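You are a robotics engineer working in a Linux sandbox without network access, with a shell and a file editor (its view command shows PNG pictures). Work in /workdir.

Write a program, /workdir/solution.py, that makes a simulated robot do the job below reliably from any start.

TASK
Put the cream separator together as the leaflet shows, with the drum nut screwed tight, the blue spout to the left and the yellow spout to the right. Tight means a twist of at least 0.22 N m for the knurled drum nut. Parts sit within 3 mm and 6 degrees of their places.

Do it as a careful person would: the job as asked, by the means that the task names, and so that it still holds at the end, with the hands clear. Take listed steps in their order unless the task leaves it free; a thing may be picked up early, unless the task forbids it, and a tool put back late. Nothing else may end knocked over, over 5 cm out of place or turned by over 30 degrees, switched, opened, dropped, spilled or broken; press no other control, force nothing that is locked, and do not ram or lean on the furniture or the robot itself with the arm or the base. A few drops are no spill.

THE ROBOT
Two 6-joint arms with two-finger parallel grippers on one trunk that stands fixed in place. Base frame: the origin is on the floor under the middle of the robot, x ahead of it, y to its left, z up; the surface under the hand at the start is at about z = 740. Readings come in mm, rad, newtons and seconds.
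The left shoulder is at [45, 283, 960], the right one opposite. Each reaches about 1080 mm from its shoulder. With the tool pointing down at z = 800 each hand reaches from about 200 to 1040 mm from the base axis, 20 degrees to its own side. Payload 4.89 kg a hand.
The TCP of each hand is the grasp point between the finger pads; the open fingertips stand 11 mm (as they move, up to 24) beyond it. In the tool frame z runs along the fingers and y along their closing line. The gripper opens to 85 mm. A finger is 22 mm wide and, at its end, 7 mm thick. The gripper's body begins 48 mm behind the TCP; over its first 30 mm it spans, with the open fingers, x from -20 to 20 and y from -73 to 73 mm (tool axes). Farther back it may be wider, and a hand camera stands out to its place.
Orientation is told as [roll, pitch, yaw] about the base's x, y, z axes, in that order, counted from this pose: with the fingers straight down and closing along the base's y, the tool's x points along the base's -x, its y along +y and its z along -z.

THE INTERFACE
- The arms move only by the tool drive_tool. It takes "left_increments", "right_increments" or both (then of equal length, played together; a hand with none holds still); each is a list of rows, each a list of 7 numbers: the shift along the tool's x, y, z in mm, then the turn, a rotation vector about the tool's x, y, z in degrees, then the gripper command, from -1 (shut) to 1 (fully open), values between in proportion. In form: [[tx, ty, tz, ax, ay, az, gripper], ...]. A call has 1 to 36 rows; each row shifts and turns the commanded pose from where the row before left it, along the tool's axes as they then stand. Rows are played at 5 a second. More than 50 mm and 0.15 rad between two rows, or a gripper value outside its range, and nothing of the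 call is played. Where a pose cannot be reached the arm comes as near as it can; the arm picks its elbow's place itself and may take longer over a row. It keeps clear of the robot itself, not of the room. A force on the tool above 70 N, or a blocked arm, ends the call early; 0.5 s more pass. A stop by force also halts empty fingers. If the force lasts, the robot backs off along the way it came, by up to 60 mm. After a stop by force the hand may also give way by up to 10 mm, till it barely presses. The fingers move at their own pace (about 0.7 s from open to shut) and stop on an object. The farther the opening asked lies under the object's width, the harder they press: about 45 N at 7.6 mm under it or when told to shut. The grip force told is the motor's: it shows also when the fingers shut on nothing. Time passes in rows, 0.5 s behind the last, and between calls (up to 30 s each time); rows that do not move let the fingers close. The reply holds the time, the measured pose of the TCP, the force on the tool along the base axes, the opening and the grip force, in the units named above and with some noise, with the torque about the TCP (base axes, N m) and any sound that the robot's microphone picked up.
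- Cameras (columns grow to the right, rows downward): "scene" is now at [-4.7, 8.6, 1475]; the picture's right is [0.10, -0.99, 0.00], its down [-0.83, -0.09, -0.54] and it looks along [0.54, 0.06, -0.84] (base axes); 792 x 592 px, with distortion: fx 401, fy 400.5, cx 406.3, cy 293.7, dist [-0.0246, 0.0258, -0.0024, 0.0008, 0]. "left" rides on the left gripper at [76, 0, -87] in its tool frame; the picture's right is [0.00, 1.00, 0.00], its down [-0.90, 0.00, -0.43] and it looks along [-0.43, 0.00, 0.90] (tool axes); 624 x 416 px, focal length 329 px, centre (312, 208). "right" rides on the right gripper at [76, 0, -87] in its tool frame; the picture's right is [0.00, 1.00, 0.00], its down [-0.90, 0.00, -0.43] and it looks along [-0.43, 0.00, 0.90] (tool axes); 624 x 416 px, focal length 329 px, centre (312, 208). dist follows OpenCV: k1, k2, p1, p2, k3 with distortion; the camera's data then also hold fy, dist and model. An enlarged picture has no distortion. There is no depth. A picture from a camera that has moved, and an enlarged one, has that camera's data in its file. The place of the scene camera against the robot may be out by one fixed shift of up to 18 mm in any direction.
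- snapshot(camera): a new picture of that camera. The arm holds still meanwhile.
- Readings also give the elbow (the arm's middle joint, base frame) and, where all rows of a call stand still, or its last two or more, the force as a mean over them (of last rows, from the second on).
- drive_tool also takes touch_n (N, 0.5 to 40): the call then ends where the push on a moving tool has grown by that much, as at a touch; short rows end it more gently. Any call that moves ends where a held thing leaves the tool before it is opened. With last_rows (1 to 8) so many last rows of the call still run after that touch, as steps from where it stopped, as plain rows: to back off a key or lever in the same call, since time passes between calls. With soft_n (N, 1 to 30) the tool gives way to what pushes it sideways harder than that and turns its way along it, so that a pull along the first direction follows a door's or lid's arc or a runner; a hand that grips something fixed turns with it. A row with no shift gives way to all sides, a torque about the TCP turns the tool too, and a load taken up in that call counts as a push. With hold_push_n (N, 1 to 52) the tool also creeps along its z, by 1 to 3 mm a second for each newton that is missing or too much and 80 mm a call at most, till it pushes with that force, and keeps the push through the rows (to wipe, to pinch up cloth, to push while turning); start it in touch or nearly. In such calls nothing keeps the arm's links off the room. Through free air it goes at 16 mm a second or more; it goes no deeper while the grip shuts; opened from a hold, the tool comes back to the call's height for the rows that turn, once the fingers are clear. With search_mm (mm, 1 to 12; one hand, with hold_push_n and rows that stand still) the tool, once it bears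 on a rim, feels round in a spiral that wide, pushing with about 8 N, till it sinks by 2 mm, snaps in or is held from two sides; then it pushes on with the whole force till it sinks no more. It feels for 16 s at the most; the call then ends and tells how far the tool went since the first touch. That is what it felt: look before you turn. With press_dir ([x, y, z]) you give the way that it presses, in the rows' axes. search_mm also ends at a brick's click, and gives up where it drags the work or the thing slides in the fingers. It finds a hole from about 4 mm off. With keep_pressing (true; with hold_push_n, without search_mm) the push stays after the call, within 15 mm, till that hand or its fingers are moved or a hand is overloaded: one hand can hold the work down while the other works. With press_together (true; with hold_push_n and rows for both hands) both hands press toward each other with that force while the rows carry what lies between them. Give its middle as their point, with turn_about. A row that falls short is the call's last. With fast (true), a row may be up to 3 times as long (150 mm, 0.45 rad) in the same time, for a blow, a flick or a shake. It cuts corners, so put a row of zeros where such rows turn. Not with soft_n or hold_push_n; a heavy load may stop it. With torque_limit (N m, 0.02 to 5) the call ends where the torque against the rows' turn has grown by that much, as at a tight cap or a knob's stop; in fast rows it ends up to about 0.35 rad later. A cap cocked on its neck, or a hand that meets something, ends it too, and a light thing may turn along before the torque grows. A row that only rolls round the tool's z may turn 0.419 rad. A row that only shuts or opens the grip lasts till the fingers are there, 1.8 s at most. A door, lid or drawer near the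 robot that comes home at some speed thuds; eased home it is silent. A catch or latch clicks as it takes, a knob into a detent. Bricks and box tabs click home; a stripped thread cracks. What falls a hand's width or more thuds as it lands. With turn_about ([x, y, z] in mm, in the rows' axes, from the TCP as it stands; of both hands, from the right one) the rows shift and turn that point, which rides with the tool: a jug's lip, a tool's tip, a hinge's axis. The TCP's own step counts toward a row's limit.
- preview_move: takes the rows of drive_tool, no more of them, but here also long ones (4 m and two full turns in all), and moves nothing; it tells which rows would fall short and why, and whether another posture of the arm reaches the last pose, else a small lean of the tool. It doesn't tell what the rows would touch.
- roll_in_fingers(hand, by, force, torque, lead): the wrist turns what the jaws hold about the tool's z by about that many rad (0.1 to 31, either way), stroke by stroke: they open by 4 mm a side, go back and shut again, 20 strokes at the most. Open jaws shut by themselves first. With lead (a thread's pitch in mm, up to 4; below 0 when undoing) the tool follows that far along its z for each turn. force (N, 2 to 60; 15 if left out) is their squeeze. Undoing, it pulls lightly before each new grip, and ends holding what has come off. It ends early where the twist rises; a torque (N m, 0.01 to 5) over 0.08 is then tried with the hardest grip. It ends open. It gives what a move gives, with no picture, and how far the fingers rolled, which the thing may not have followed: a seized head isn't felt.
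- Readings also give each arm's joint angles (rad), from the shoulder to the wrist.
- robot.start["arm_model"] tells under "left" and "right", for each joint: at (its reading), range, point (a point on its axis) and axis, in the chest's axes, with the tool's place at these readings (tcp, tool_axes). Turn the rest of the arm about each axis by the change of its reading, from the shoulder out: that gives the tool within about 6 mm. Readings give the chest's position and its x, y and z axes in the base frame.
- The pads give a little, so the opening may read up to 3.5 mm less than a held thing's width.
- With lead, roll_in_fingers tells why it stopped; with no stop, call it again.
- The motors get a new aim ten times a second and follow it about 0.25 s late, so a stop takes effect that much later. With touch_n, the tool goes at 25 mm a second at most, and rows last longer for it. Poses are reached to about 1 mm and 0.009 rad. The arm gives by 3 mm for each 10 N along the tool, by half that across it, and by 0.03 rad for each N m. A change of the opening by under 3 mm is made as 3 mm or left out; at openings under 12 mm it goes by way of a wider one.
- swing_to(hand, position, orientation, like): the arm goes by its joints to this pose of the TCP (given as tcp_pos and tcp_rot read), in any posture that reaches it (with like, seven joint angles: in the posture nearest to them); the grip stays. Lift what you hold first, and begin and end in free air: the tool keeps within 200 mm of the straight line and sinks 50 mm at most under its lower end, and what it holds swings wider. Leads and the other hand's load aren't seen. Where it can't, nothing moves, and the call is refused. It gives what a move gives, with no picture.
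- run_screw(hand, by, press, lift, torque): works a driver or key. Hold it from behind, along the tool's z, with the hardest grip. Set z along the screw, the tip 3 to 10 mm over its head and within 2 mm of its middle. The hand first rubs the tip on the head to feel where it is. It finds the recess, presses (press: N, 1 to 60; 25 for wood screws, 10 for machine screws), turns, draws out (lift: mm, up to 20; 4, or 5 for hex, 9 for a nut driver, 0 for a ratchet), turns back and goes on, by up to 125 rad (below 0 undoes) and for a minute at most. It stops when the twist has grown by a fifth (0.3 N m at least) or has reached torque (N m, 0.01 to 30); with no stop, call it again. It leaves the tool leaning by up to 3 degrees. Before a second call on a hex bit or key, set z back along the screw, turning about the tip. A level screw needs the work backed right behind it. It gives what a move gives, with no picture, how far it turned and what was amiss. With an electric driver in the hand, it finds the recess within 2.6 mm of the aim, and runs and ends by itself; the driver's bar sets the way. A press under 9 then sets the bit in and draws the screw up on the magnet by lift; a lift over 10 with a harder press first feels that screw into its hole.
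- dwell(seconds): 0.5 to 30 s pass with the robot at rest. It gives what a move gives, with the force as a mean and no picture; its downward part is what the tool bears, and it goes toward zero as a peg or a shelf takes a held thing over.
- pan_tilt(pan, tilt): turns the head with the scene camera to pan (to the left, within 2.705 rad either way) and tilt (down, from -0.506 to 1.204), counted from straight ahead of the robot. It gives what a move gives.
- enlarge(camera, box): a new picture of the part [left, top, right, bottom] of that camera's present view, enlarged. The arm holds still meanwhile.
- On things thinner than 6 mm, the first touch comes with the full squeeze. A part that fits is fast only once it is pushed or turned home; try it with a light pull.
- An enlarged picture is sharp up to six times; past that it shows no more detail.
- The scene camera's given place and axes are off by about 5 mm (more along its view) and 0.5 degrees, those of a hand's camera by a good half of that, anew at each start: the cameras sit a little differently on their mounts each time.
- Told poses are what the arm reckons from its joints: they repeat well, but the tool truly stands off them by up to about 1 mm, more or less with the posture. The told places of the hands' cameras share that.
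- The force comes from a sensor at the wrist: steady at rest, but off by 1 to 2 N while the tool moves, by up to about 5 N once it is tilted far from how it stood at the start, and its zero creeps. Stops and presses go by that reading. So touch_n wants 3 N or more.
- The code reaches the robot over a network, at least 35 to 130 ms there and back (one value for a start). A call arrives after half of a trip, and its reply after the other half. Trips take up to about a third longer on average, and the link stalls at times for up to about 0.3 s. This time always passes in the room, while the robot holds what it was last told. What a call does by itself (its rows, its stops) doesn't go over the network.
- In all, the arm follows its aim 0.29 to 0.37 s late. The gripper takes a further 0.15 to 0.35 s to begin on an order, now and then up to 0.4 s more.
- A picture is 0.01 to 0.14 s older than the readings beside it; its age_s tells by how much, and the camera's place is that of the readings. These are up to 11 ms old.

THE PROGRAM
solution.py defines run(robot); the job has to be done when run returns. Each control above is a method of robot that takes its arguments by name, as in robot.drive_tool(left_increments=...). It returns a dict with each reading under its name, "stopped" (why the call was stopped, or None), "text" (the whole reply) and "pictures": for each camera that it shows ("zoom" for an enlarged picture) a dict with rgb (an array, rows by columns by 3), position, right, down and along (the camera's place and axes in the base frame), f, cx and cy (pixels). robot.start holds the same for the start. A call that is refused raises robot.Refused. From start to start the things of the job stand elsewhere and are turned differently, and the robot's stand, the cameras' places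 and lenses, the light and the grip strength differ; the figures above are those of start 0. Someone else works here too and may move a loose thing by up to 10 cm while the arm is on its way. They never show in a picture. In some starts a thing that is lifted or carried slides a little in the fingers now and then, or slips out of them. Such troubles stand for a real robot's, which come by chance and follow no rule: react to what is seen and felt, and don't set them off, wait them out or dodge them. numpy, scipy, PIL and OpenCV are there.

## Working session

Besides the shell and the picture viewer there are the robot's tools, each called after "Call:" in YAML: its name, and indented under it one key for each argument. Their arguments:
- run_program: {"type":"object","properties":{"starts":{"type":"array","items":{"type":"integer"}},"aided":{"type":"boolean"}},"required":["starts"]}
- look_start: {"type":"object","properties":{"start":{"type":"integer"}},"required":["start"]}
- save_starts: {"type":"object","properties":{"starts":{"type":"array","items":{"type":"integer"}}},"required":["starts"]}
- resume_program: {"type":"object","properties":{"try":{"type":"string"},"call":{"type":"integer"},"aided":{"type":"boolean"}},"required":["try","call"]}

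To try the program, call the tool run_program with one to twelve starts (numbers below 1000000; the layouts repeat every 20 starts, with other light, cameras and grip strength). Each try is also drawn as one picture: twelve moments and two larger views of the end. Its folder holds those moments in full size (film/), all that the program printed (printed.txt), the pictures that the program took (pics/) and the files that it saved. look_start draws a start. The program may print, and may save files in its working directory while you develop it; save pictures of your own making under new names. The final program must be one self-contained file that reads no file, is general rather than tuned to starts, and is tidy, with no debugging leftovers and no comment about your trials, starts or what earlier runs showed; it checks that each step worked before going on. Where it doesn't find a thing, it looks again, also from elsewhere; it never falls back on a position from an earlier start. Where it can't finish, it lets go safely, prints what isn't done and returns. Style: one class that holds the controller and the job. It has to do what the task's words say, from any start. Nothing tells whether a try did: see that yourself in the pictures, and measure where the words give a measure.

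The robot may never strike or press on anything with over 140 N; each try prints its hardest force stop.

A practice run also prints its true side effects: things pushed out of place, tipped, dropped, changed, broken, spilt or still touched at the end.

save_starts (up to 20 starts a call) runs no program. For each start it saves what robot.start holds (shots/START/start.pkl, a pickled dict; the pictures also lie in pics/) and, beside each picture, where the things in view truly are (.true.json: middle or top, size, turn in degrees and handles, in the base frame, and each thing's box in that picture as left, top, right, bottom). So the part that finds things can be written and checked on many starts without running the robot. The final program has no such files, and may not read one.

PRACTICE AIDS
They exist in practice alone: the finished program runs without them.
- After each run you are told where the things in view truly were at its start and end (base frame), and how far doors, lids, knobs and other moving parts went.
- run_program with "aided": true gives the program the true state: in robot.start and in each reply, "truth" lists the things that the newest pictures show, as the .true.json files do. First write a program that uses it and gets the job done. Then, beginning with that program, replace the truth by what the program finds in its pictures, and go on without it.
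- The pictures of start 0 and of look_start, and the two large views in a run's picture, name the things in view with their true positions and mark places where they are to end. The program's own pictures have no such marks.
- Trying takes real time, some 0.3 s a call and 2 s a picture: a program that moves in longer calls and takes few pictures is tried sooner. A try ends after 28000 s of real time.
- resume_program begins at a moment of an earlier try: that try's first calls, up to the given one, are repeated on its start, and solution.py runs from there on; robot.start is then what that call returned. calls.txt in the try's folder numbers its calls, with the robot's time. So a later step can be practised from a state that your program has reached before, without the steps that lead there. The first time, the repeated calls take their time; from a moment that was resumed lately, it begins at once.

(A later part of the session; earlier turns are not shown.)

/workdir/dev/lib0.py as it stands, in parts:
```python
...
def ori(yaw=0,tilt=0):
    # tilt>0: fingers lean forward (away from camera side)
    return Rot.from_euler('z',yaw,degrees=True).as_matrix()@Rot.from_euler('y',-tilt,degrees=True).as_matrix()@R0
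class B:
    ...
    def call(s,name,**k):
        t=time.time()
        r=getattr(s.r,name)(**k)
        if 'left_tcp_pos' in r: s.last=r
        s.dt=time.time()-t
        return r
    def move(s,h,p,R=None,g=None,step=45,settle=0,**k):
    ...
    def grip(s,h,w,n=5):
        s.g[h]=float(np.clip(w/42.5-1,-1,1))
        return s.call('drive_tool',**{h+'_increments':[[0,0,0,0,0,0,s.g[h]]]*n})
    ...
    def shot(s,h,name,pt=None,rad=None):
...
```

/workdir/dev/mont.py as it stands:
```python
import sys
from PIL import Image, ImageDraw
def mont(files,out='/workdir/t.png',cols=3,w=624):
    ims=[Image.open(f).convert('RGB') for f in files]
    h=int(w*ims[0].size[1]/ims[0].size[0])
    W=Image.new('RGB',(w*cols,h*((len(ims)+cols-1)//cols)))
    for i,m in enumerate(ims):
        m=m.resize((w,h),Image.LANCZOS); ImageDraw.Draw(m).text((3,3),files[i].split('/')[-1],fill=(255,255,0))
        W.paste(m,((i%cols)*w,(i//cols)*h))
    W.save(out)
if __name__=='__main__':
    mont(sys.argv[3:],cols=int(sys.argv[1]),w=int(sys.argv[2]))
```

View /workdir/t.png

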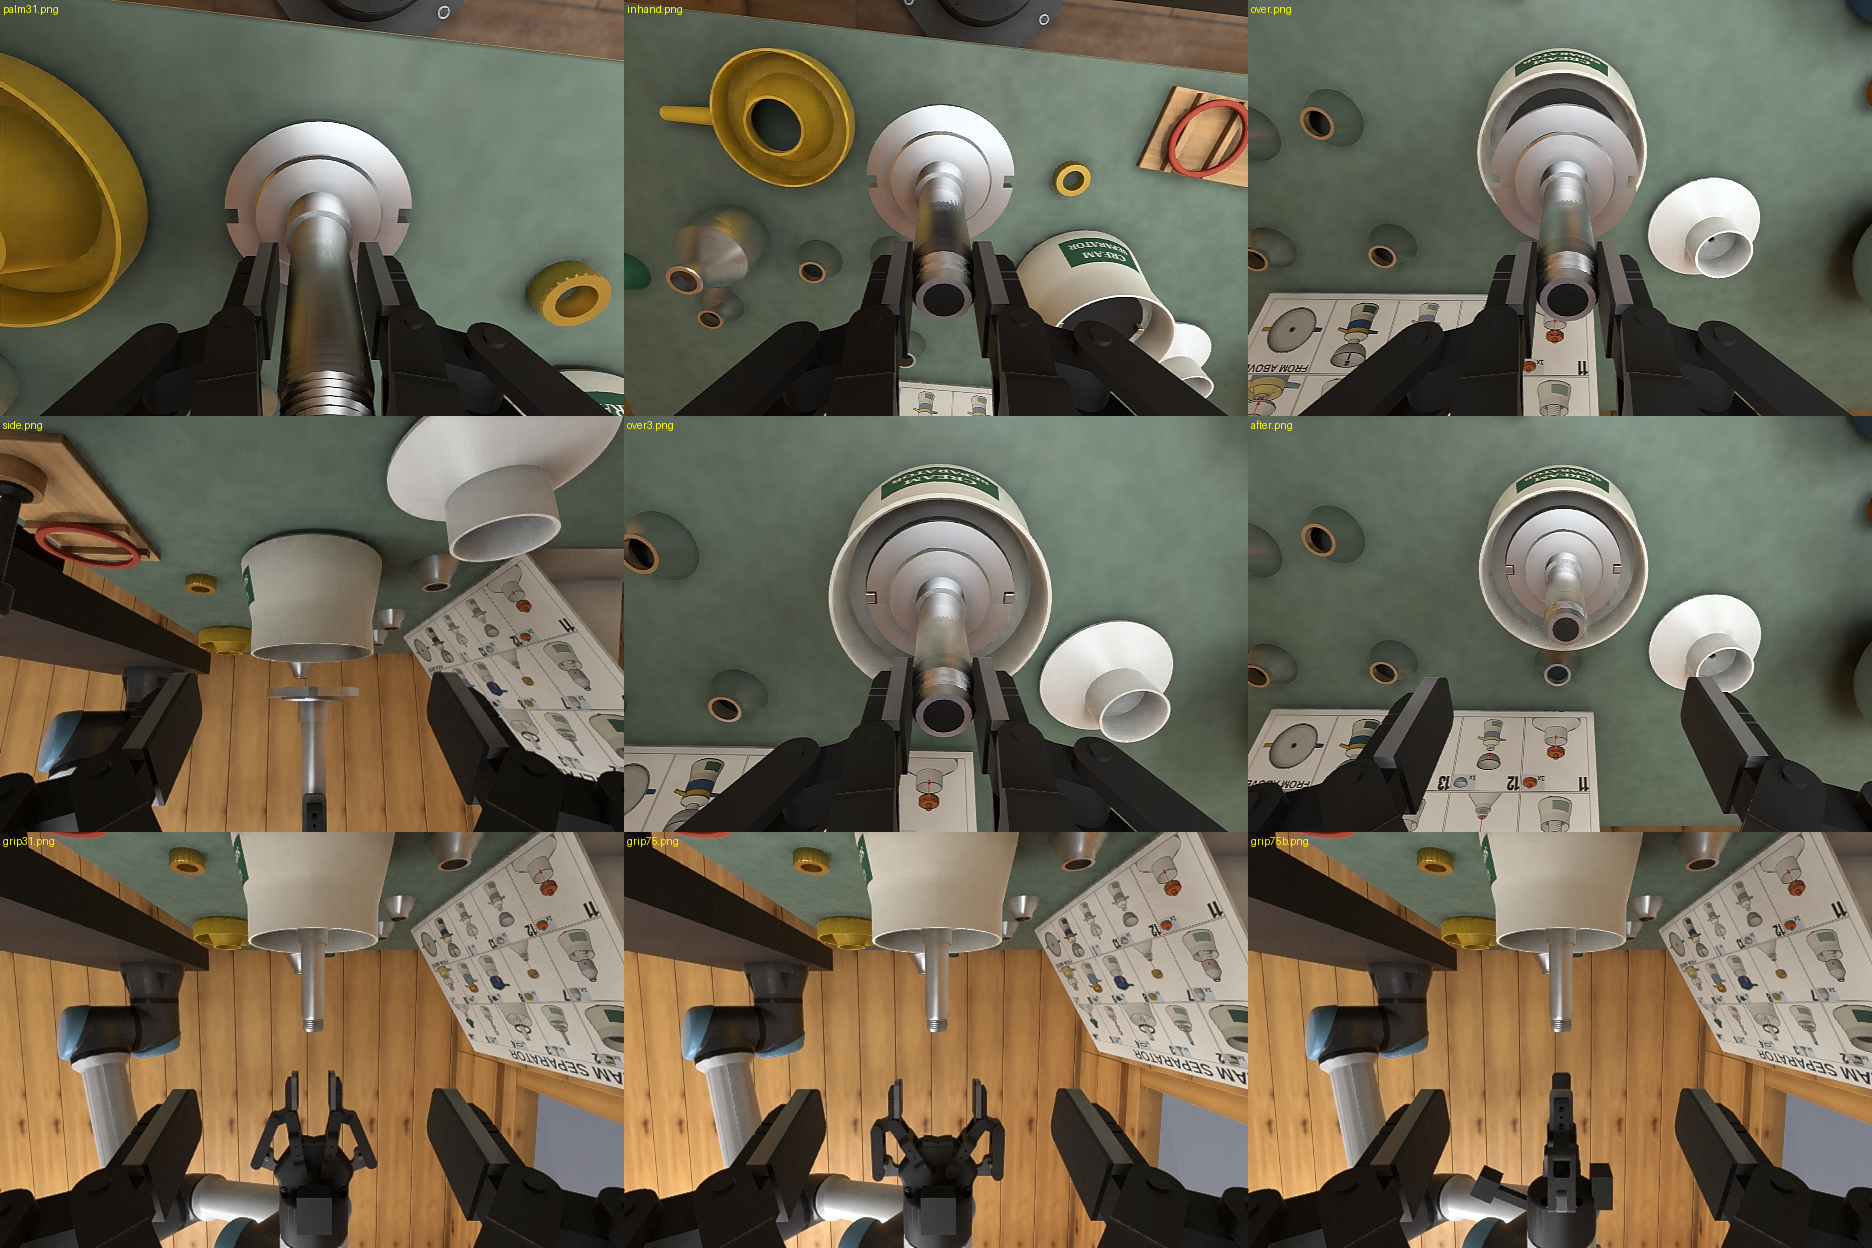

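```bash
cd /workdir; tail -22 runs/004_start0/calls.txt | cut -c1-100
cat > dev/e3.py <<'E'
def tip(w): return 11+np.sqrt(57.5**2-(37-(85-w)/2)**2)-44
def run(robot):
    b=B(robot); h='left'
    b.call('dwell',seconds=.5)
    def P(tag,r):
        t=[ (x['name'][:6],x['centre'],x['size'],x['tilt']) for x in (r.get('truth') or []) if x['name'] in watch]
        print(tag,r['clock'],r[h+'_tcp_pos'],'F',r[h+'_wrist_force'],'w',r[h+'_width'],r[h+'_finger_force'],(r['stopped'] or '')[:20],r.get('sound',''),t)
    def S(n,*a):
        p=b.shot(h,n,*a); print(n,[(x['centre'],x['size'],x['tilt']) for x in p['truth'] if x['name'] in watch])
    watch=['rubber seal']
    b.move('right',[450,-300,1050],ori())
    b.move(h,[400,300,1000],ori(0))
    R=ori(85); c=[273,176.3]
    b.move(h,[*c,900],R); S('seal_h')
    b.move(h,[*c,767],R,settle=1); S('seal_pre')
    for w in (80,76,73,70):
        P(f'g{w}',b.grip(h,w,4)); S(f'seal_g{w}')
    P('lift',b.move(h,[*c,800],R)); S('seal_up')
    b.move(h,[*c,980],R); b.move(h,[470,100,980],ori(0),settle=1); S('seal_over')
    b.move(h,[470,100,888],ori(0),settle=1); S('seal_low')
    P('open',b.grip(h,85,4)); S('seal_rel')
    b.move(h,[470,100,980],ori(0),settle=1); S('seal_done',[470,100,822],55)
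E
cat dev/lib0.py dev/e3.py > solution.py
```

```text
42 49.7 s snapshot
43 53.2 s drive_tool
44 53.2 s snapshot
45 54.5 s drive_tool
46 54.6 s snapshot
47 57.3 s drive_tool
48 57.3 s snapshot
49 60.2 s drive_tool
50 61.3 s drive_tool
51 61.4 s snapshot
52 61.6 s snapshot
53 62.7 s drive_tool
54 65.2 s drive_tool
55 66.5 s drive_tool
56 69.7 s drive_tool
57 69.7 s snapshot
58 72.2 s drive_tool
59 72.2 s snapshot
60 75.1 s drive_tool
61 75.2 s snapshot
62 78.5 s drive_tool
63 78.5 s snapshot
```

Call:
resume_program:
  try: "004_start0"
  call: 50
  aided: true

```text
start 0: the program ran to its end; ended at 93 s after 26 calls; force stops 0; side effects: none; picture: runs/005_start0/film.png
truly, at the start (base frame, mm): separator motor middle [470.0, 100.0, 792.0], turned -90.0 degrees; drum base middle [295.0, -92.0, 799.0], turned -84.0 degrees; rubber seal middle [273.0, 176.0, 759.0], turned -95.0 degrees; cone disc middle [456.0, -133.0, 753.0], turned -81.0 degrees; cone disc middle [608.0, -107.0, 753.0], turned 73.0 degrees; cone disc middle [472.0, -225.0, 753.0], turned -77.0 degrees; cone disc middle [559.0, -359.0, 753.0], turned -50.0 degrees; cone disc middle [611.0, 94.0, 753.0], turned 35.0 degrees; cone disc middle [612.0, -256.0, 753.0], turned 150.0 degrees; parting disc middle [516.0, -473.0, 755.0], turned -49.0 degrees; drum hood middle [443.0, -322.0, 786.0], turned -89.0 degrees; skim milk spout middle [310.0, 429.0, 777.0], turned 93.0 degrees; cream spout middle [299.0, -271.0, 763.0], turned -87.0 degrees; float chamber middle [584.0, 266.0, 771.0], turned -5.0 degrees; float middle [427.0, 423.0, 752.0], turned -173.0 degrees; milk bowl middle [596.0, 506.0, 781.0], turned 113.0 degrees
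truly, at the end (base frame, mm): separator motor middle [470.0, 100.0, 792.0], turned -90.0 degrees; drum base middle [470.0, 100.0, 873.0], turned -90.0 degrees; rubber seal middle [273.0, 177.0, 759.0], turned -95.0 degrees; cone disc middle [456.0, -133.0, 753.0], turned -81.0 degrees; cone disc middle [608.0, -107.0, 753.0], turned 73.0 degrees; cone disc middle [472.0, -225.0, 753.0], turned -77.0 degrees; cone disc middle [559.0, -359.0, 753.0], turned -50.0 degrees; cone disc middle [611.0, 94.0, 753.0], turned 35.0 degrees; cone disc middle [612.0, -256.0, 753.0], turned 150.0 degrees; parting disc middle [516.0, -473.0, 755.0], turned -49.0 degrees; drum hood middle [443.0, -322.0, 786.0], turned -89.0 degrees; skim milk spout middle [310.0, 429.0, 777.0], turned 93.0 degrees; cream spout middle [299.0, -271.0, 763.0], turned -87.0 degrees; float chamber middle [584.0, 266.0, 771.0], turned -5.0 degrees; float middle [427.0, 423.0, 752.0], turned -173.0 degrees; milk bowl middle [596.0, 506.0, 781.0], turned 113.0 degrees
seal_h [([273.0, 176.0, 759.0], [78.0, 78.0, 6.0], 0)]
seal_pre [([273.0, 176.0, 759.0], [78.0, 78.0, 6.0], 0)]
g80 75.1 [273.3, 176.1, 767.7] F [-0.6, -0.1, 0.1] w 80.5 0.0   [('rubber', [273.0, 176.0, 759.0], [78.0, 78.0, 6.0], 0)]
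seal_g80 [([273.0, 176.0, 759.0], [78.0, 78.0, 6.0], 0)]
g76 77.2 [273.3, 176.1, 767.6] F [-0.6, -0.2, 0.0] w 76.5 0.5   [('rubber', [273.0, 176.0, 759.0], [78.0, 78.0, 6.0], 0)]
seal_g76 [([273.0, 176.0, 759.0], [78.0, 78.0, 6.0], 0)]
g73 79.2 [273.3, 176.1, 767.6] F [-0.5, -0.1, 0.0] w 72.8 0.4   [('rubber', [273.0, 177.0, 759.0], [78.0, 78.0, 6.0], 0)]
seal_g73 [([273.0, 177.0, 759.0], [78.0, 78.0, 6.0], 0)]
g70 81.2 [273.3, 176.1, 767.6] F [-0.3, 0.0, -0.1] w 70.0 0.3   [('rubber', [273.0, 177.0, 759.0], [78.0, 78.0, 6.0], 0)]
seal_g70 [([273.0, 177.0, 759.0], [78.0, 78.0, 6.0], 0)]
lift 82.3 [272.2, 176.0, 799.6] F [-0.4, 0.0, -0.9] w 69.5 0.9   [('rubber', [273.0, 177.0, 786.0], [78.0, 78.0, 6.0], 0)]
seal_up [([273.0, 177.0, 785.0], [78.0, 78.0, 6.0], 0)]
seal_over [([273.0, 177.0, 759.0], [78.0, 78.0, 6.0], 0)]
seal_low [([273.0, 177.0, 759.0], [78.0, 78.0, 6.0], 0)]
open 91.3 [470.0, 99.6, 888.3] F [-0.2, 0.0, 0.2] w 85.2 0.1   [('rubber', [273.0, 177.0, 759.0], [78.0, 78.0, 6.0], 0)]
seal_rel [([273.0, 177.0, 759.0], [78.0, 78.0, 6.0], 0)]
seal_done [([273.0, 177.0, 759.0], [78.0, 78.0, 6.0], 0)]
```

```bash
cd /workdir/runs/005_start0; python3 ../../dev/mont.py 3 624 seal_h.png seal_pre.png seal_g76.png seal_g70.png seal_up.png seal_low.png
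```

```text
(no output)
```

View /workdir/t.png

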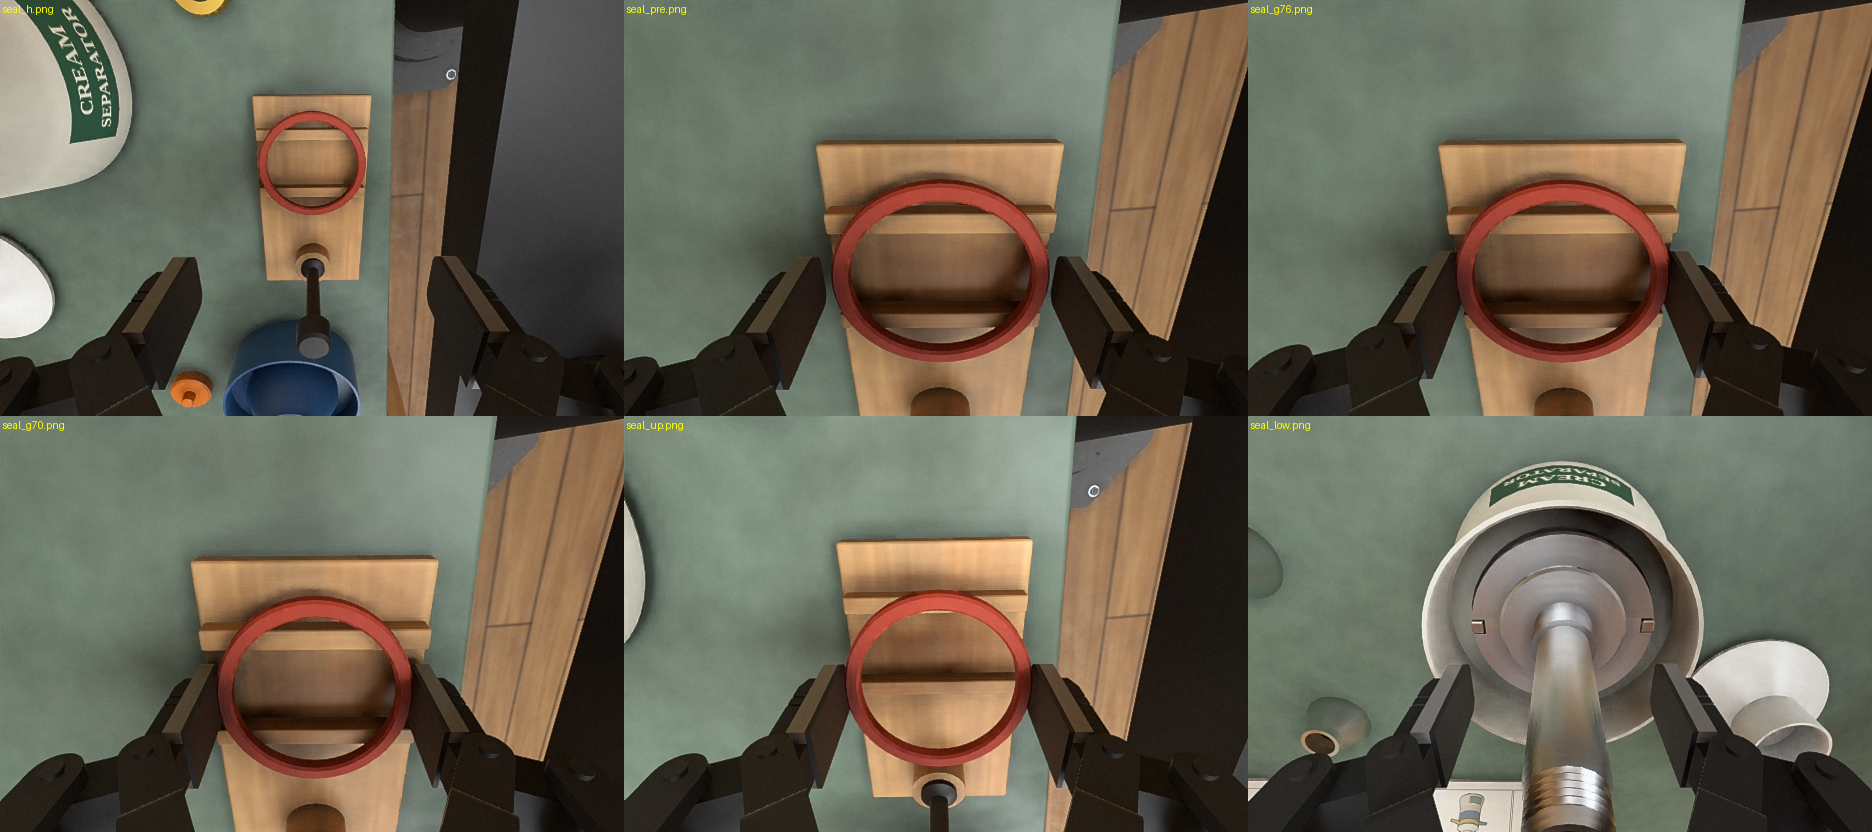

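```bash
cd /workdir
cat > dev/e3.py <<'E'
def tip(w): return 11+np.sqrt(57.5**2-(37-(85-w)/2)**2)-44
def run(robot):
    b=B(robot); h='left'
    b.call('dwell',seconds=.5)
    def P(tag,r):
        print(tag,r['clock'],r[h+'_tcp_pos'],'F',r[h+'_wrist_force'],'w',r[h+'_width'],r[h+'_finger_force'],(r['stopped'] or '')[:20],[ (k,v) for k,v in r.items() if 'sound' in k or 'heard' in k])
    def S(n,*a):
        p=b.shot(h,n,*a); print(n,[(x['centre'],x['tilt']) for x in p['truth'] if x['name'] in watch and (abs(x['centre'][0]-470)<30 and abs(x['centre'][1]-100)<30 or x['centre'][2]>790)])
    watch=['rubber seal']
    b.move('right',[450,-300,1050],ori())
    b.move(h,[400,300,1000],ori(0),g=-.5)
    R=ori(0,-30); c=np.array([273+4.2,176.5-35.6])
    b.move(h,[*c,860],R,settle=1); S('seal_h')
    b.move(h,[*c,757+26.3],R,settle=1); S('seal_pre')
    P('g',b.grip(h,0,4)); S('seal_g')
    P('lift',b.move(h,[*c,820],R,settle=1)); S('seal_up')
    c=np.array([470+4.2,100-35.6])
    b.move(h,[300,140,990],R); b.move(h,[*c,990],R,settle=1); S('seal_over')
    P('low',b.move(h,[*c,900],R,step=20,touch_n=4,settle=1)); S('seal_mid')
    P('low',b.move(h,[*c,847],R,step=5,touch_n=4)); S('seal_low')
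    P('open',b.grip(h,13,4)); S('seal_rel')
    b.move(h,[*c,990],R,settle=1); S('seal_done',[470,100,822],55)
    b.move(h,[450,400,1080],ori())
    h='right'; watch=['cone disc','parting disc','drum hood']
    for i,c in enumerate([(456,-133),(608,-107),(472,-225),(559,-359),(611,94),(612,-256),(516,-473),(443,-322)]):
        c=np.array(c)+[.5,0]; H=27 if i<6 else 30 if i==6 else 92; dep=6 if i<6 else 8
        R=ori(0 if i!=4 else -90)
        b.move(h,[*c,990],R,g=48/42.5-1)
        z=740+H-dep+23.6
        b.move(h,[*c,z],R,settle=1)
        if i in(0,7): S(f'd{i}_pre')
        P('g',b.grip(h,0,3))
        top=1080 if i==7 else 1000
        b.move(h,[*c,top],R); R=ori(0); b.move(h,[470.5,100.3,top],R,settle=1)
        if i in(0,5,6,7): S(f'd{i}_over')
        seat=814+(38+7.4*i if i<6 else 85 if i==6 else 106)-dep+23.6
        b.move(h,[470.5,100.3,933+H-dep+23.6],R)
        P('low',b.move(h,[470.5,100.3,max(887,seat-5)],R,step=10,touch_n=4))
        P('open',b.grip(h,48,3))
        b.move(h,[470.5,100.3,990],R,settle=1); S(f'd{i}_done')
E
cat dev/lib0.py dev/e3.py > solution.py
```

```text
(no output)
```

Call:
resume_program:
  try: "004_start0"
  call: 50
  aided: true

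```text
start 0: the program ran to its end; ended at 246 s after 109 calls; force stops 0; side effects: none; picture: runs/006_start0/film.png
truly, at the start (base frame, mm): separator motor middle [470.0, 100.0, 792.0], turned -90.0 degrees; drum base middle [295.0, -92.0, 799.0], turned -84.0 degrees; rubber seal middle [273.0, 176.0, 759.0], turned -95.0 degrees; cone disc middle [456.0, -133.0, 753.0], turned -81.0 degrees; cone disc middle [608.0, -107.0, 753.0], turned 73.0 degrees; cone disc middle [472.0, -225.0, 753.0], turned -77.0 degrees; cone disc middle [559.0, -359.0, 753.0], turned -50.0 degrees; cone disc middle [611.0, 94.0, 753.0], turned 35.0 degrees; cone disc middle [612.0, -256.0, 753.0], turned 150.0 degrees; parting disc middle [516.0, -473.0, 755.0], turned -49.0 degrees; drum hood middle [443.0, -322.0, 786.0], turned -89.0 degrees; skim milk spout middle [310.0, 429.0, 777.0], turned 93.0 degrees; cream spout middle [299.0, -271.0, 763.0], turned -87.0 degrees; float chamber middle [584.0, 266.0, 771.0], turned -5.0 degrees; float middle [427.0, 423.0, 752.0], turned -173.0 degrees; milk bowl middle [596.0, 506.0, 781.0], turned 113.0 degrees
truly, at the end (base frame, mm): separator motor middle [470.0, 100.0, 792.0], turned -90.0 degrees; drum base middle [470.0, 100.0, 873.0], turned -90.0 degrees; rubber seal middle [473.0, 93.0, 829.0], turned -97.0 degrees; cone disc middle [469.0, 101.0, 844.0], turned -80.0 degrees; cone disc middle [469.0, 101.0, 860.0], turned -76.0 degrees; cone disc middle [470.0, 100.0, 877.0], turned 127.0 degrees; drum hood middle [470.0, 100.0, 878.0], turned -89.0 degrees; skim milk spout middle [310.0, 429.0, 777.0], turned 93.0 degrees; cream spout middle [299.0, -271.0, 763.0], turned -87.0 degrees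; float chamber middle [584.0, 266.0, 771.0], turned -5.0 degrees; float middle [427.0, 423.0, 752.0], turned -173.0 degrees; milk bowl middle [596.0, 506.0, 781.0], turned 113.0 degrees; milk stopper middle [280.0, 263.0, 796.0], turned -95.0 degrees; knurled drum nut middle [331.0, 57.0, 747.0], turned -14.0 degrees; drying board middle [276.0, 208.0, 751.0], turned -95.0 degrees; leaflet middle [778.0, -71.0, 873.0], turned -91.0 degrees
), ([470.0, 100.0, 852.0], 5), ([470.0, 100.0, 860.0], 5), ([470.0, 100.0, 868.0], 5), ([470.0, 100.0, 877.0], 3), ([471.0, 102.0, 970.0], 0)]
STOP stopped in row 8 (right hand): the force on the tool changed by as much as was asked; the commanded pose now lies on the row's line, as far along as the tool got
low 202.1 [470.8, 100.5, 916.1] F [-0.3, 0.0, 1.2] w 30.8 45.1 stopped in row 8 (ri []
open 203.8 [470.7, 100.5, 916.1] F [-0.4, 0.1, 0.1] w 47.5 0.0  []
d5_done [([469.0, 101.0, 844.0], 7), ([470.0, 101.0, 852.0], 5), ([470.0, 101.0, 860.0], 5), ([470.0, 101.0, 868.0], 5), ([470.0, 100.0, 877.0], 3), ([470.0, 100.0, 885.0], 3)]
g 212.5 [517.1, -473.3, 785.6] F [0.1, -0.1, -0.3] w 30.5 44.8  []
d6_over [([469.0, 101.0, 844.0], 7), ([470.0, 101.0, 852.0], 5), ([470.0, 101.0, 860.0], 5), ([470.0, 101.0, 868.0], 5), ([470.0, 100.0, 877.0], 3), ([470.0, 100.0, 885.0], 3), ([469.0, 100.0, 970.0], 0)]
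STOP stopped in row 7 (right hand): the force on the tool changed by as much as was asked; the commanded pose now lies on the row's line, as far along as the tool got
low 222.2 [470.8, 100.6, 925.9] F [-0.2, -0.8, 1.4] w 30.5 44.8 stopped in row 7 (ri []
open 223.9 [470.7, 100.6, 925.9] F [-0.4, -0.1, 0.0] w 48.5 0.1  []
d6_done [([469.0, 101.0, 844.0], 7), ([469.0, 101.0, 852.0], 5), ([469.0, 101.0, 860.0], 5), ([469.0, 101.0, 868.0], 5), ([469.0, 100.0, 877.0], 3), ([470.0, 100.0, 885.0], 3), ([470.0, 100.0, 894.0], 2)]
d7_pre [([469.0, 101.0, 844.0], 7), ([469.0, 101.0, 852.0], 5), ([469.0, 101.0, 860.0], 5), ([469.0, 101.0, 868.0], 5), ([469.0, 100.0, 877.0], 3), ([470.0, 100.0, 885.0], 3), ([470.0, 100.0, 894.0], 2)]
g 232.1 [443.5, -322.6, 848.6] F [0.3, 0.6, 0.1] w 34.0 44.9  []
d7_over [([469.0, 101.0, 844.0], 7), ([469.0, 101.0, 852.0], 5), ([469.0, 101.0, 860.0], 5), ([469.0, 101.0, 868.0], 5), ([469.0, 100.0, 877.0], 3), ([470.0, 100.0, 885.0], 3), ([470.0, 100.0, 894.0], 2), ([471.0, 100.0, 1017.0], 0)]
STOP stopped in row 12 (right hand): the force on the tool changed by as much as was asked; the commanded pose now lies on the row's line, as far along as the tool got
low 243.1 [470.3, 100.0, 940.3] F [-0.7, -0.1, 1.2] w 34.0 44.5 stopped in row 12 (r []
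open 244.9 [470.3, 100.0, 940.3] F [-0.3, 0.3, 0.2] w 48.0 0.1  []
d7_done [([469.0, 101.0, 844.0], 7), ([469.0, 101.0, 852.0], 5), ([469.0, 101.0, 860.0], 5), ([470.0, 101.0, 868.0], 5), ([470.0, 100.0, 877.0], 3), ([470.0, 100.0, 884.0], 3), ([470.0, 100.0, 894.0], 2), ([470.0, 100.0, 878.0], 0)]
```

```bash
cd /workdir/runs/006_start0; head -32 printed.txt | grep -v STOP | cut -c1-200; python3 ../../dev/mont.py 3 624 seal_pre.png seal_g.png seal_up.png seal_mid.png seal_low.png seal_done.png d0_over.png d6_done.png d7_done.png
```

```text
seal_h []
seal_pre []
g 74.3 [277.0, 140.6, 783.1] F [0.8, 1.5, -0.6] w 5.5 43.3  []
seal_g []
lift 75.7 [277.4, 141.2, 820.0] F [0.9, 1.3, -2.1] w 5.5 42.7  []
seal_up [([276.0, 177.0, 796.0], 1)]
seal_over [([473.0, 101.0, 966.0], 1)]
low 83.8 [474.5, 64.4, 910.2] F [0.8, 1.6, -1.1] w 5.5 43.3 stopped in row 5 (le []
seal_mid [([473.0, 100.0, 886.0], 1)]
low 85.1 [474.4, 64.2, 910.1] F [0.6, 1.4, -0.7] w 5.5 42.9 stopped in row 2 (le []
seal_low [([473.0, 100.0, 886.0], 1)]
open 87.3 [474.9, 64.0, 911.2] F [1.1, -0.3, 2.0] w 12.8 0.1  []
seal_rel [([473.0, 93.0, 828.0], 3)]
seal_done [([473.0, 93.0, 828.0], 3)]
d0_pre []
g 97.0 [456.8, -132.6, 785.2] F [-0.1, 0.7, 0.1] w 30.5 44.7  []
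d0_over [([470.0, 100.0, 969.0], 0)]
low 106.3 [470.9, 100.8, 887.6] F [-0.4, 0.0, -0.6] w 30.5 44.8  []
open 108.1 [470.9, 100.9, 887.6] F [-0.2, -0.2, -0.6] w 48.0 0.1  []
d0_done [([469.0, 101.0, 844.0], 6)]
g 115.6 [609.0, -107.1, 784.5] F [-0.1, -0.1, 0.2] w 30.0 44.6  []
low 124.8 [470.5, 100.6, 886.3] F [-0.1, 0.1, 0.0] w 30.0 44.9  []
open 126.5 [470.5, 100.6, 886.3] F [0.0, 0.3, 0.0] w 48.0 0.0  []
d1_done [([469.0, 101.0, 844.0], 7), ([469.0, 101.0, 853.0], 5)]
g 134.4 [473.6, -225.9, 784.8] F [0.1, 0.1, 0.3] w 30.0 45.2  []
low 143.1 [470.9, 100.2, 916.4] F [0.1, -0.4, -1.2] w 30.0 44.6 stopped in row 8 (ri []
open 144.8 [470.9, 100.2, 916.6] F [-0.3, -0.2, -0.8] w 48.0 0.0  []
d2_done [([469.0, 101.0, 844.0], 7), ([469.0, 101.0, 853.0], 5), ([469.0, 101.0, 861.0], 5)]
g 153.0 [559.4, -359.3, 785.0] F [-0.3, 0.3, 0.5] w 30.5 44.6  []
```

View /workdir/t.png

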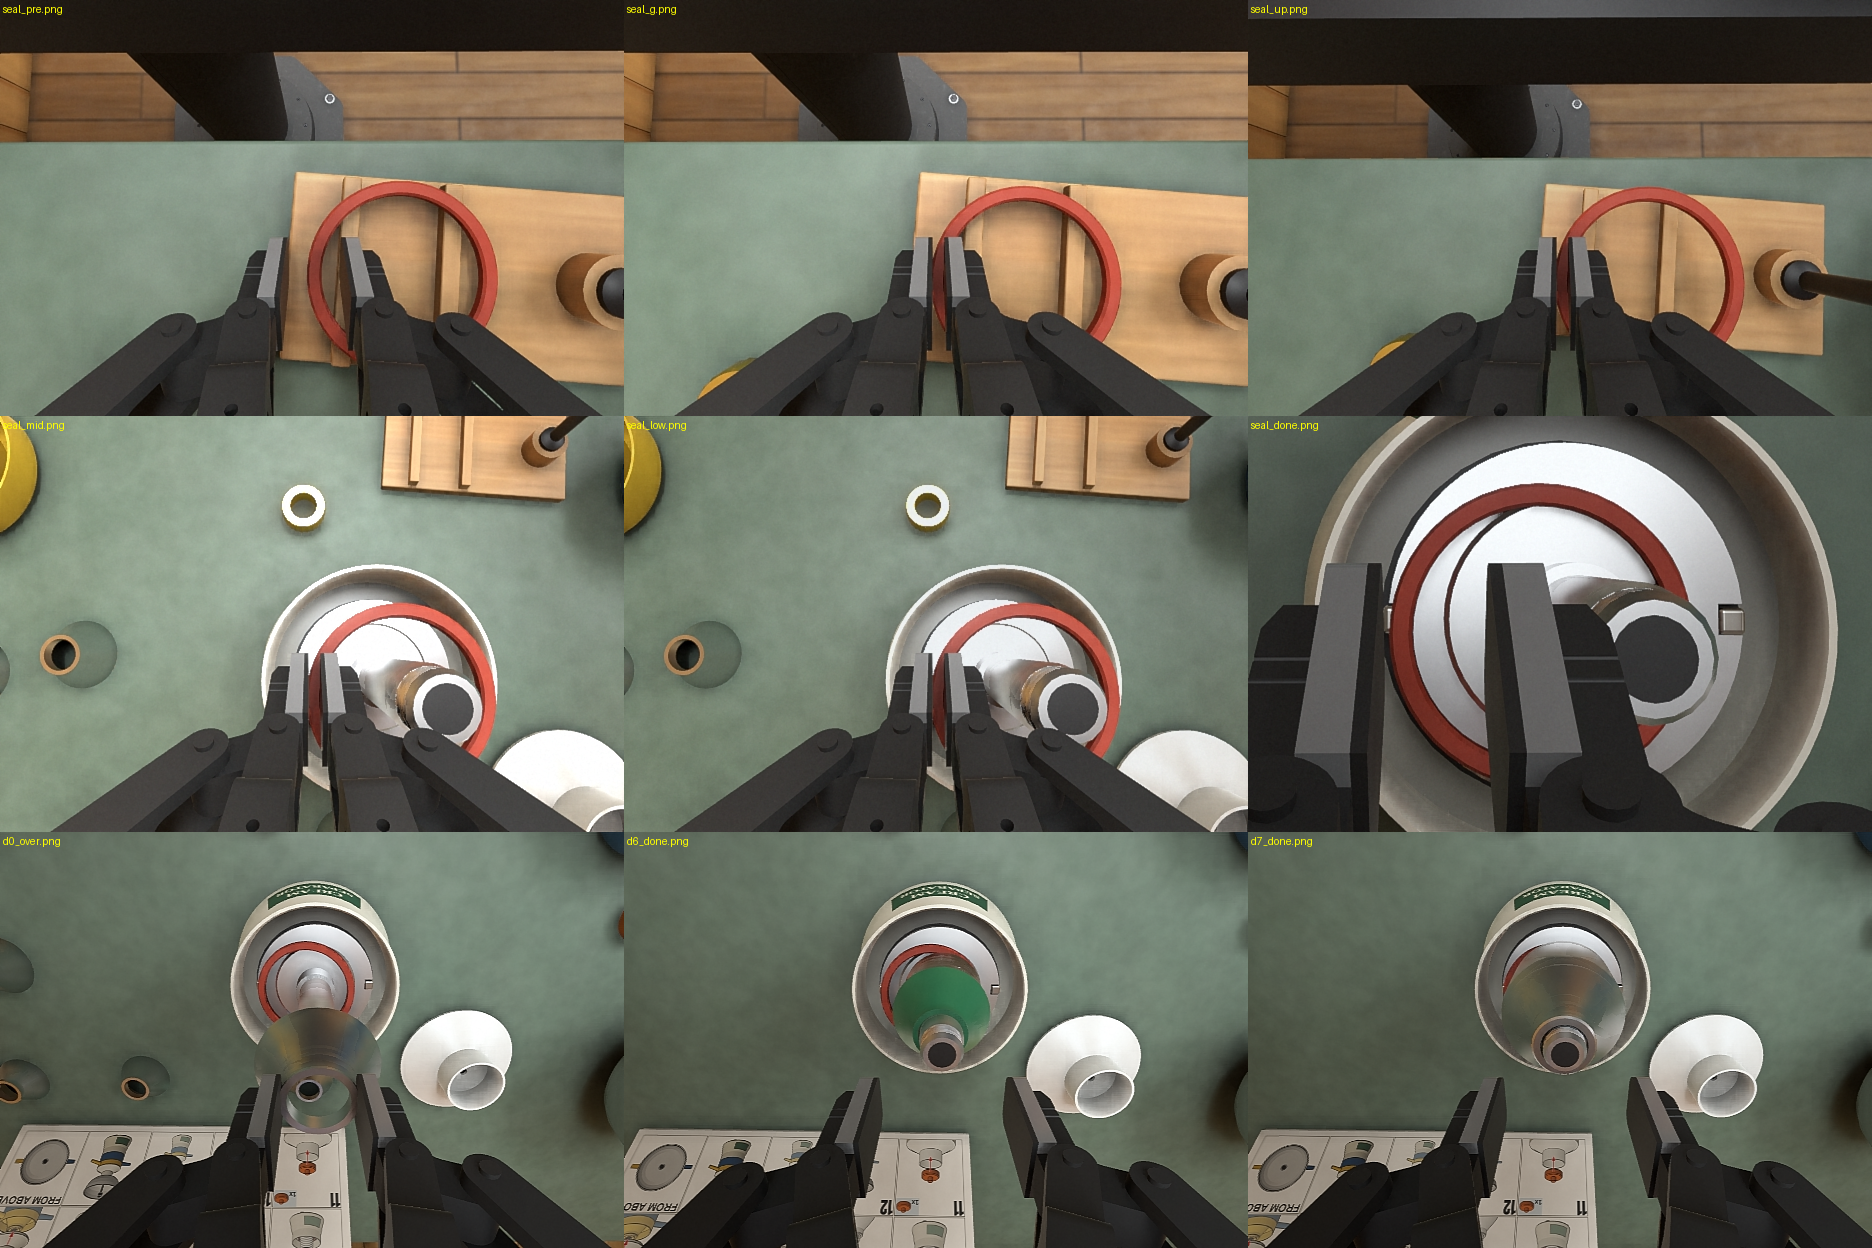

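```bash
cd /workdir; cat > dev/e3.py <<'E'
def tip(w): return 11+np.sqrt(57.5**2-(37-(85-w)/2)**2)-44
def run(robot):
    b=B(robot); h='left'
    b.call('dwell',seconds=.5)
    def P(tag,r):
        print(tag,r['clock'],r[h+'_tcp_pos'],'F',r[h+'_wrist_force'],'w',r[h+'_width'],r[h+'_finger_force'],(r['stopped'] or '')[:20],[ (k,v) for k,v in r.items() if 'sound' in k or 'heard' in k])
    def S(n,*a):
        p=b.shot(h,n,*a); L=[(x['centre'],x['tilt']) for x in p['truth'] if x['name'] in watch and (abs(x['centre'][0]-470)<30 and abs(x['centre'][1]-100)<30 or x['centre'][2]>790)]; print(n,L[-2:]); return L
    watch=['rubber seal']
    b.move('right',[450,-300,1050],ori())
    b.move(h,[400,300,1000],ori(0),g=-.6)
    R=ori(-60,-45); Z=Rot.from_euler('z',-60,degrees=True).as_matrix()[:2,:2]; c=np.array([273,176.5])+Z@[9.2,-35.6]
    b.move(h,[*c,900],R,settle=1); S('seal_h')
    P('pre',b.move(h,[*c,756.5+24.7],R,settle=1)); S('seal_pre')
    P('g',b.grip(h,0,4)); S('seal_g')
    P('lift',b.move(h,[*c,990],R,settle=1)); S('seal_up')
    R=ori(0,-45);c=np.array([470+9.2,100-35.6])
    b.move(h,[*c,990],R,settle=1); L=S('seal_over'); c=c-(np.array(L[0][0][:2])-[470,100])
    b.move(h,[*c,990],R,settle=1)
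    P('low',b.move(h,[*c,900],R,step=20,touch_n=4,settle=1)); S('seal_mid')
    P('low',b.move(h,[*c,847],R,step=5,touch_n=4)); S('seal_low')
    P('open',b.grip(h,13,4)); S('seal_rel')
    b.move(h,[*c,990],R,settle=1); b.move(h,[470,100,1000],ori(0,-20),g=1,settle=1); S('seal_done',[470,100,822],55)
    b.move(h,[450,400,1080],ori())
    h='right'; watch=['cone disc','parting disc','drum hood','rubber seal']
    for i,c in enumerate([(456,-133),(608,-107),(472,-225),(559,-359),(611,94),(612,-256),(516,-473),(443,-322)]):
        c=np.array(c)+[.5,0]; H=27 if i<6 else 30 if i==6 else 92; dep=6 if i<6 else 8
        R=ori(0 if i!=4 else -90)
        b.move(h,[*c,990],R,g=48/42.5-1)
        z=740+H-dep+23.6
        b.move(h,[*c,z],R,settle=1)
        if i in(0,7): S(f'd{i}_pre')
        b.grip(h,0,2)
        top=1080 if i==7 else 1000
        b.move(h,[*c,top],R); R=ori(0); b.move(h,[470.5+(i%2)*1.5,100.3,top],R,settle=1)
        if i in(0,5,6,7): S(f'd{i}_over')
        seat=814+(42+8.2*i if i<6 else 94 if i==6 else 106)-dep+23.6
        b.move(h,[470.5+(i%2)*1.5,100.3,933+H-dep+23.6],R)
        P('low',b.move(h,[470.5+(i%2)*1.5,100.3,max(886,seat-5)],R,step=5,touch_n=6,soft_n=2))
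        b.grip(h,48,2)
        b.move(h,[470.5,100.3,990],R,settle=1); S(f'd{i}_done')
    watch=['knurled drum nut','drum hood']
    c=[331.5,57]; R=ori(0)
    b.move(h,[*c,990],R,g=55/42.5-1)
    b.move(h,[*c,741.5+23],R,settle=1); S('nut_pre')
    P('g',b.grip(h,0,2))
    b.move(h,[*c,980],R); b.move(h,[470.5,100.3,980],R,settle=1); S('nut_over')
    P('low',b.move(h,[470.5,100.3,935],R,step=3,touch_n=4)); S('nut_low')
E
cat dev/lib0.py dev/e3.py > solution.py
```

```text
(no output)
```

Call:
resume_program:
  try: "004_start0"
  call: 50
  aided: true

```text
start 0: the program ran to its end; ended at 267 s after 119 calls; force stops 0; side effects: sep nut is still touched; picture: runs/007_start0/film.png
truly, at the start (base frame, mm): separator motor middle [470.0, 100.0, 792.0], turned -90.0 degrees; drum base middle [295.0, -92.0, 799.0], turned -84.0 degrees; rubber seal middle [273.0, 176.0, 759.0], turned -95.0 degrees; cone disc middle [456.0, -133.0, 753.0], turned -81.0 degrees; cone disc middle [608.0, -107.0, 753.0], turned 73.0 degrees; cone disc middle [472.0, -225.0, 753.0], turned -77.0 degrees; cone disc middle [559.0, -359.0, 753.0], turned -50.0 degrees; cone disc middle [611.0, 94.0, 753.0], turned 35.0 degrees; cone disc middle [612.0, -256.0, 753.0], turned 150.0 degrees; parting disc middle [516.0, -473.0, 755.0], turned -49.0 degrees; drum hood middle [443.0, -322.0, 786.0], turned -89.0 degrees; skim milk spout middle [310.0, 429.0, 777.0], turned 93.0 degrees; cream spout middle [299.0, -271.0, 763.0], turned -87.0 degrees; float chamber middle [584.0, 266.0, 771.0], turned -5.0 degrees; float middle [427.0, 423.0, 752.0], turned -173.0 degrees; milk bowl middle [596.0, 506.0, 781.0], turned 113.0 degrees
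truly, at the end (base frame, mm): separator motor middle [470.0, 100.0, 792.0], turned -90.0 degrees; drum base middle [470.0, 101.0, 873.0], turned -90.0 degrees; rubber seal middle [470.0, 101.0, 825.0], turned -37.0 degrees; cone disc middle [471.0, 100.0, 840.0], turned -76.0 degrees; drum hood middle [471.0, 100.0, 874.0], turned -90.0 degrees; skim milk spout middle [310.0, 429.0, 777.0], turned 93.0 degrees; cream spout middle [299.0, -271.0, 763.0], turned -87.0 degrees; float chamber middle [584.0, 266.0, 771.0], turned -5.0 degrees; float middle [427.0, 423.0, 752.0], turned -173.0 degrees; milk bowl middle [596.0, 506.0, 781.0], turned 113.0 degrees; milk stopper middle [281.0, 264.0, 796.0], turned -94.0 degrees; knurled drum nut middle [470.0, 101.0, 933.0], turned -14.0 degrees; drying board middle [276.0, 209.0, 751.0], turned -95.0 degrees; leaflet middle [778.0, -71.0, 873.0], turned -91.0 degrees
12.8 0.1  []
seal_rel [([469.0, 101.0, 825.0], 0)]
seal_done [([469.0, 101.0, 825.0], 0)]
d0_pre [([469.0, 101.0, 825.0], 0)]
d0_over [([469.0, 101.0, 825.0], 0), ([470.0, 100.0, 969.0], 0)]
low 112.5 [470.4, 100.0, 886.1] F [0.1, 0.3, 0.3] w 30.5 44.9  []
d0_done [([469.0, 101.0, 825.0], 0), ([470.0, 100.0, 840.0], 0)]
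low 130.8 [471.9, 100.2, 886.4] F [-0.1, -0.2, 0.1] w 30.0 44.4  []
d1_done [([471.0, 100.0, 840.0], 0), ([471.0, 100.0, 848.0], 0)]
low 149.9 [470.8, 100.5, 887.5] F [-0.3, -0.3, 2.9] w 30.0 44.8  []
d2_done [([470.0, 100.0, 848.0], 0), ([469.0, 100.0, 856.0], 0)]
low 169.8 [471.5, 100.4, 895.4] F [-1.4, -0.4, 4.7] w 30.5 44.4  []
d3_done [([471.0, 100.0, 856.0], 0), ([471.0, 100.0, 864.0], 0)]
low 190.2 [470.1, 100.8, 903.5] F [-0.8, 0.2, 4.1] w 30.8 45.0  []
d4_done [([469.0, 100.0, 864.0], 0), ([469.0, 100.0, 872.0], 0)]
d5_over [([469.0, 100.0, 872.0], 0), ([473.0, 101.0, 969.0], 0)]
STOP stopped in row 14 (right hand): the force on the tool changed by as much as was asked; the commanded pose now lies on the row's line, as far along as the tool got
low 209.4 [471.0, 99.7, 912.8] F [-0.9, 0.1, 0.1] w 30.8 45.0 stopped in row 14 (r []
d5_done [([471.0, 100.0, 872.0], 0), ([471.0, 100.0, 880.0], 0)]
d6_over [([471.0, 100.0, 880.0], 0), ([469.0, 101.0, 968.0], 0)]
STOP stopped in row 13 (right hand): the force on the tool changed by as much as was asked; the commanded pose now lies on the row's line, as far along as the tool got
low 229.6 [471.0, 100.3, 921.1] F [0.7, 0.0, 1.5] w 30.5 44.7 stopped in row 13 (r []
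d6_done [([471.0, 100.0, 880.0], 0), ([471.0, 100.0, 890.0], 0)]
d7_pre [([471.0, 100.0, 880.0], 0), ([471.0, 100.0, 890.0], 0)]
d7_over [([471.0, 100.0, 890.0], 0), ([469.0, 101.0, 1018.0], 0)]
STOP stopped in row 23 (right hand): the force on the tool changed by as much as was asked; the commanded pose now lies on the row's line, as far along as the tool got
low 251.4 [471.7, 99.6, 936.3] F [-0.3, 0.1, 1.6] w 34.0 44.7 stopped in row 23 (r []
d7_done [([471.0, 100.0, 890.0], 0), ([471.0, 99.0, 874.0], 0)]
nut_pre [([471.0, 99.0, 874.0], 0)]
g 260.6 [331.5, 57.5, 764.7] F [-0.2, -0.3, 0.4] w 36.8 44.5  []
nut_over [([471.0, 99.0, 874.0], 0)]
STOP stopped in row 13 (right hand): the force on the tool changed by as much as was asked; the commanded pose now lies on the row's line, as far along as the tool got
low 267.3 [470.7, 100.7, 950.6] F [-0.6, -0.3, 0.6] w 36.8 43.8 stopped in row 13 (r []
nut_low [([471.0, 100.0, 874.0], 0)]
```

```bash
cd /workdir; head -16 runs/007_start0/printed.txt | cut -c1-160; tail -3 runs/007_start0/calls.txt; cat > dev/e4.py <<'E'
def run(robot):
    b=B(robot); h='right'
    b.call('dwell',seconds=.5); b.g[h]=-1
    def P(tag,r):
        print(tag,r['clock'],r[h+'_tcp_pos'],r[h+'_tcp_rot'],'F',r[h+'_wrist_force'],r[h+'_moment'],'w',r[h+'_width'],r[h+'_finger_force'],(r['stopped'] or ''),{k:v for k,v in r.items() if not k.startswith(('left_','right_','chest','head','text','truth','pictures','clock','stopped'))})
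        print('   ',[l for l in r['text'].split('\n') if not l.startswith(('left_','right_','chest','head','clock'))])
    def S(n,*a):
        p=b.shot(h,n,*a); print(n,[(x['name'],x['centre'],x['size'],x['yaw'],x['tilt']) for x in p['truth'] if x['name'] in watch])
    watch=['knurled drum nut','drum hood','separator motor','drum base']
    for i in range(4):
        r=b.call('roll_in_fingers',hand=h,by=9.,force=15,torque=.35,lead=2.); P('roll',r); S(f'n{i}')
    b.move(h,[470.5,100.3,1000],ori(0),g=1,settle=1); S('ndone',[470,100,925],30)
E
cat dev/lib0.py dev/e4.py > solution.py
```

```text
seal_h []
pre 73.2 [246.8, 150.7, 780.9] F [0.6, -0.8, 0.2] w 17.2 0.0  []
seal_pre []
g 75.5 [246.8, 150.7, 781.1] F [0.3, -0.9, 0.3] w 6.0 43.7  []
seal_g []
lift 77.7 [246.9, 150.0, 990.6] F [1.0, -0.2, 0.0] w 6.0 43.2  []
seal_up [([274.0, 175.0, 970.0], 2)]
seal_over [([471.0, 100.0, 968.0], 2)]
low 86.4 [477.6, 63.9, 900.0] F [1.0, 1.3, -1.9] w 6.0 43.4  []
seal_mid [([470.0, 100.0, 879.0], 1)]
STOP stopped in row 11 (left hand): the force on the tool changed by as much as was asked; the commanded pose now lies on the row's line, as far along as the to
low 89.7 [476.9, 64.9, 850.8] F [1.2, 1.4, -1.1] w 6.0 43.4 stopped in row 11 (l []
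seal_low [([469.0, 101.0, 830.0], 1)]
open 91.7 [476.9, 64.9, 850.9] F [0.9, 1.6, -2.1] w 12.8 0.1  []
seal_rel [([469.0, 101.0, 825.0], 0)]
seal_done [([469.0, 101.0, 825.0], 0)]
167 264.1 s snapshot
168 267.3 s drive_tool
169 267.4 s snapshot
```

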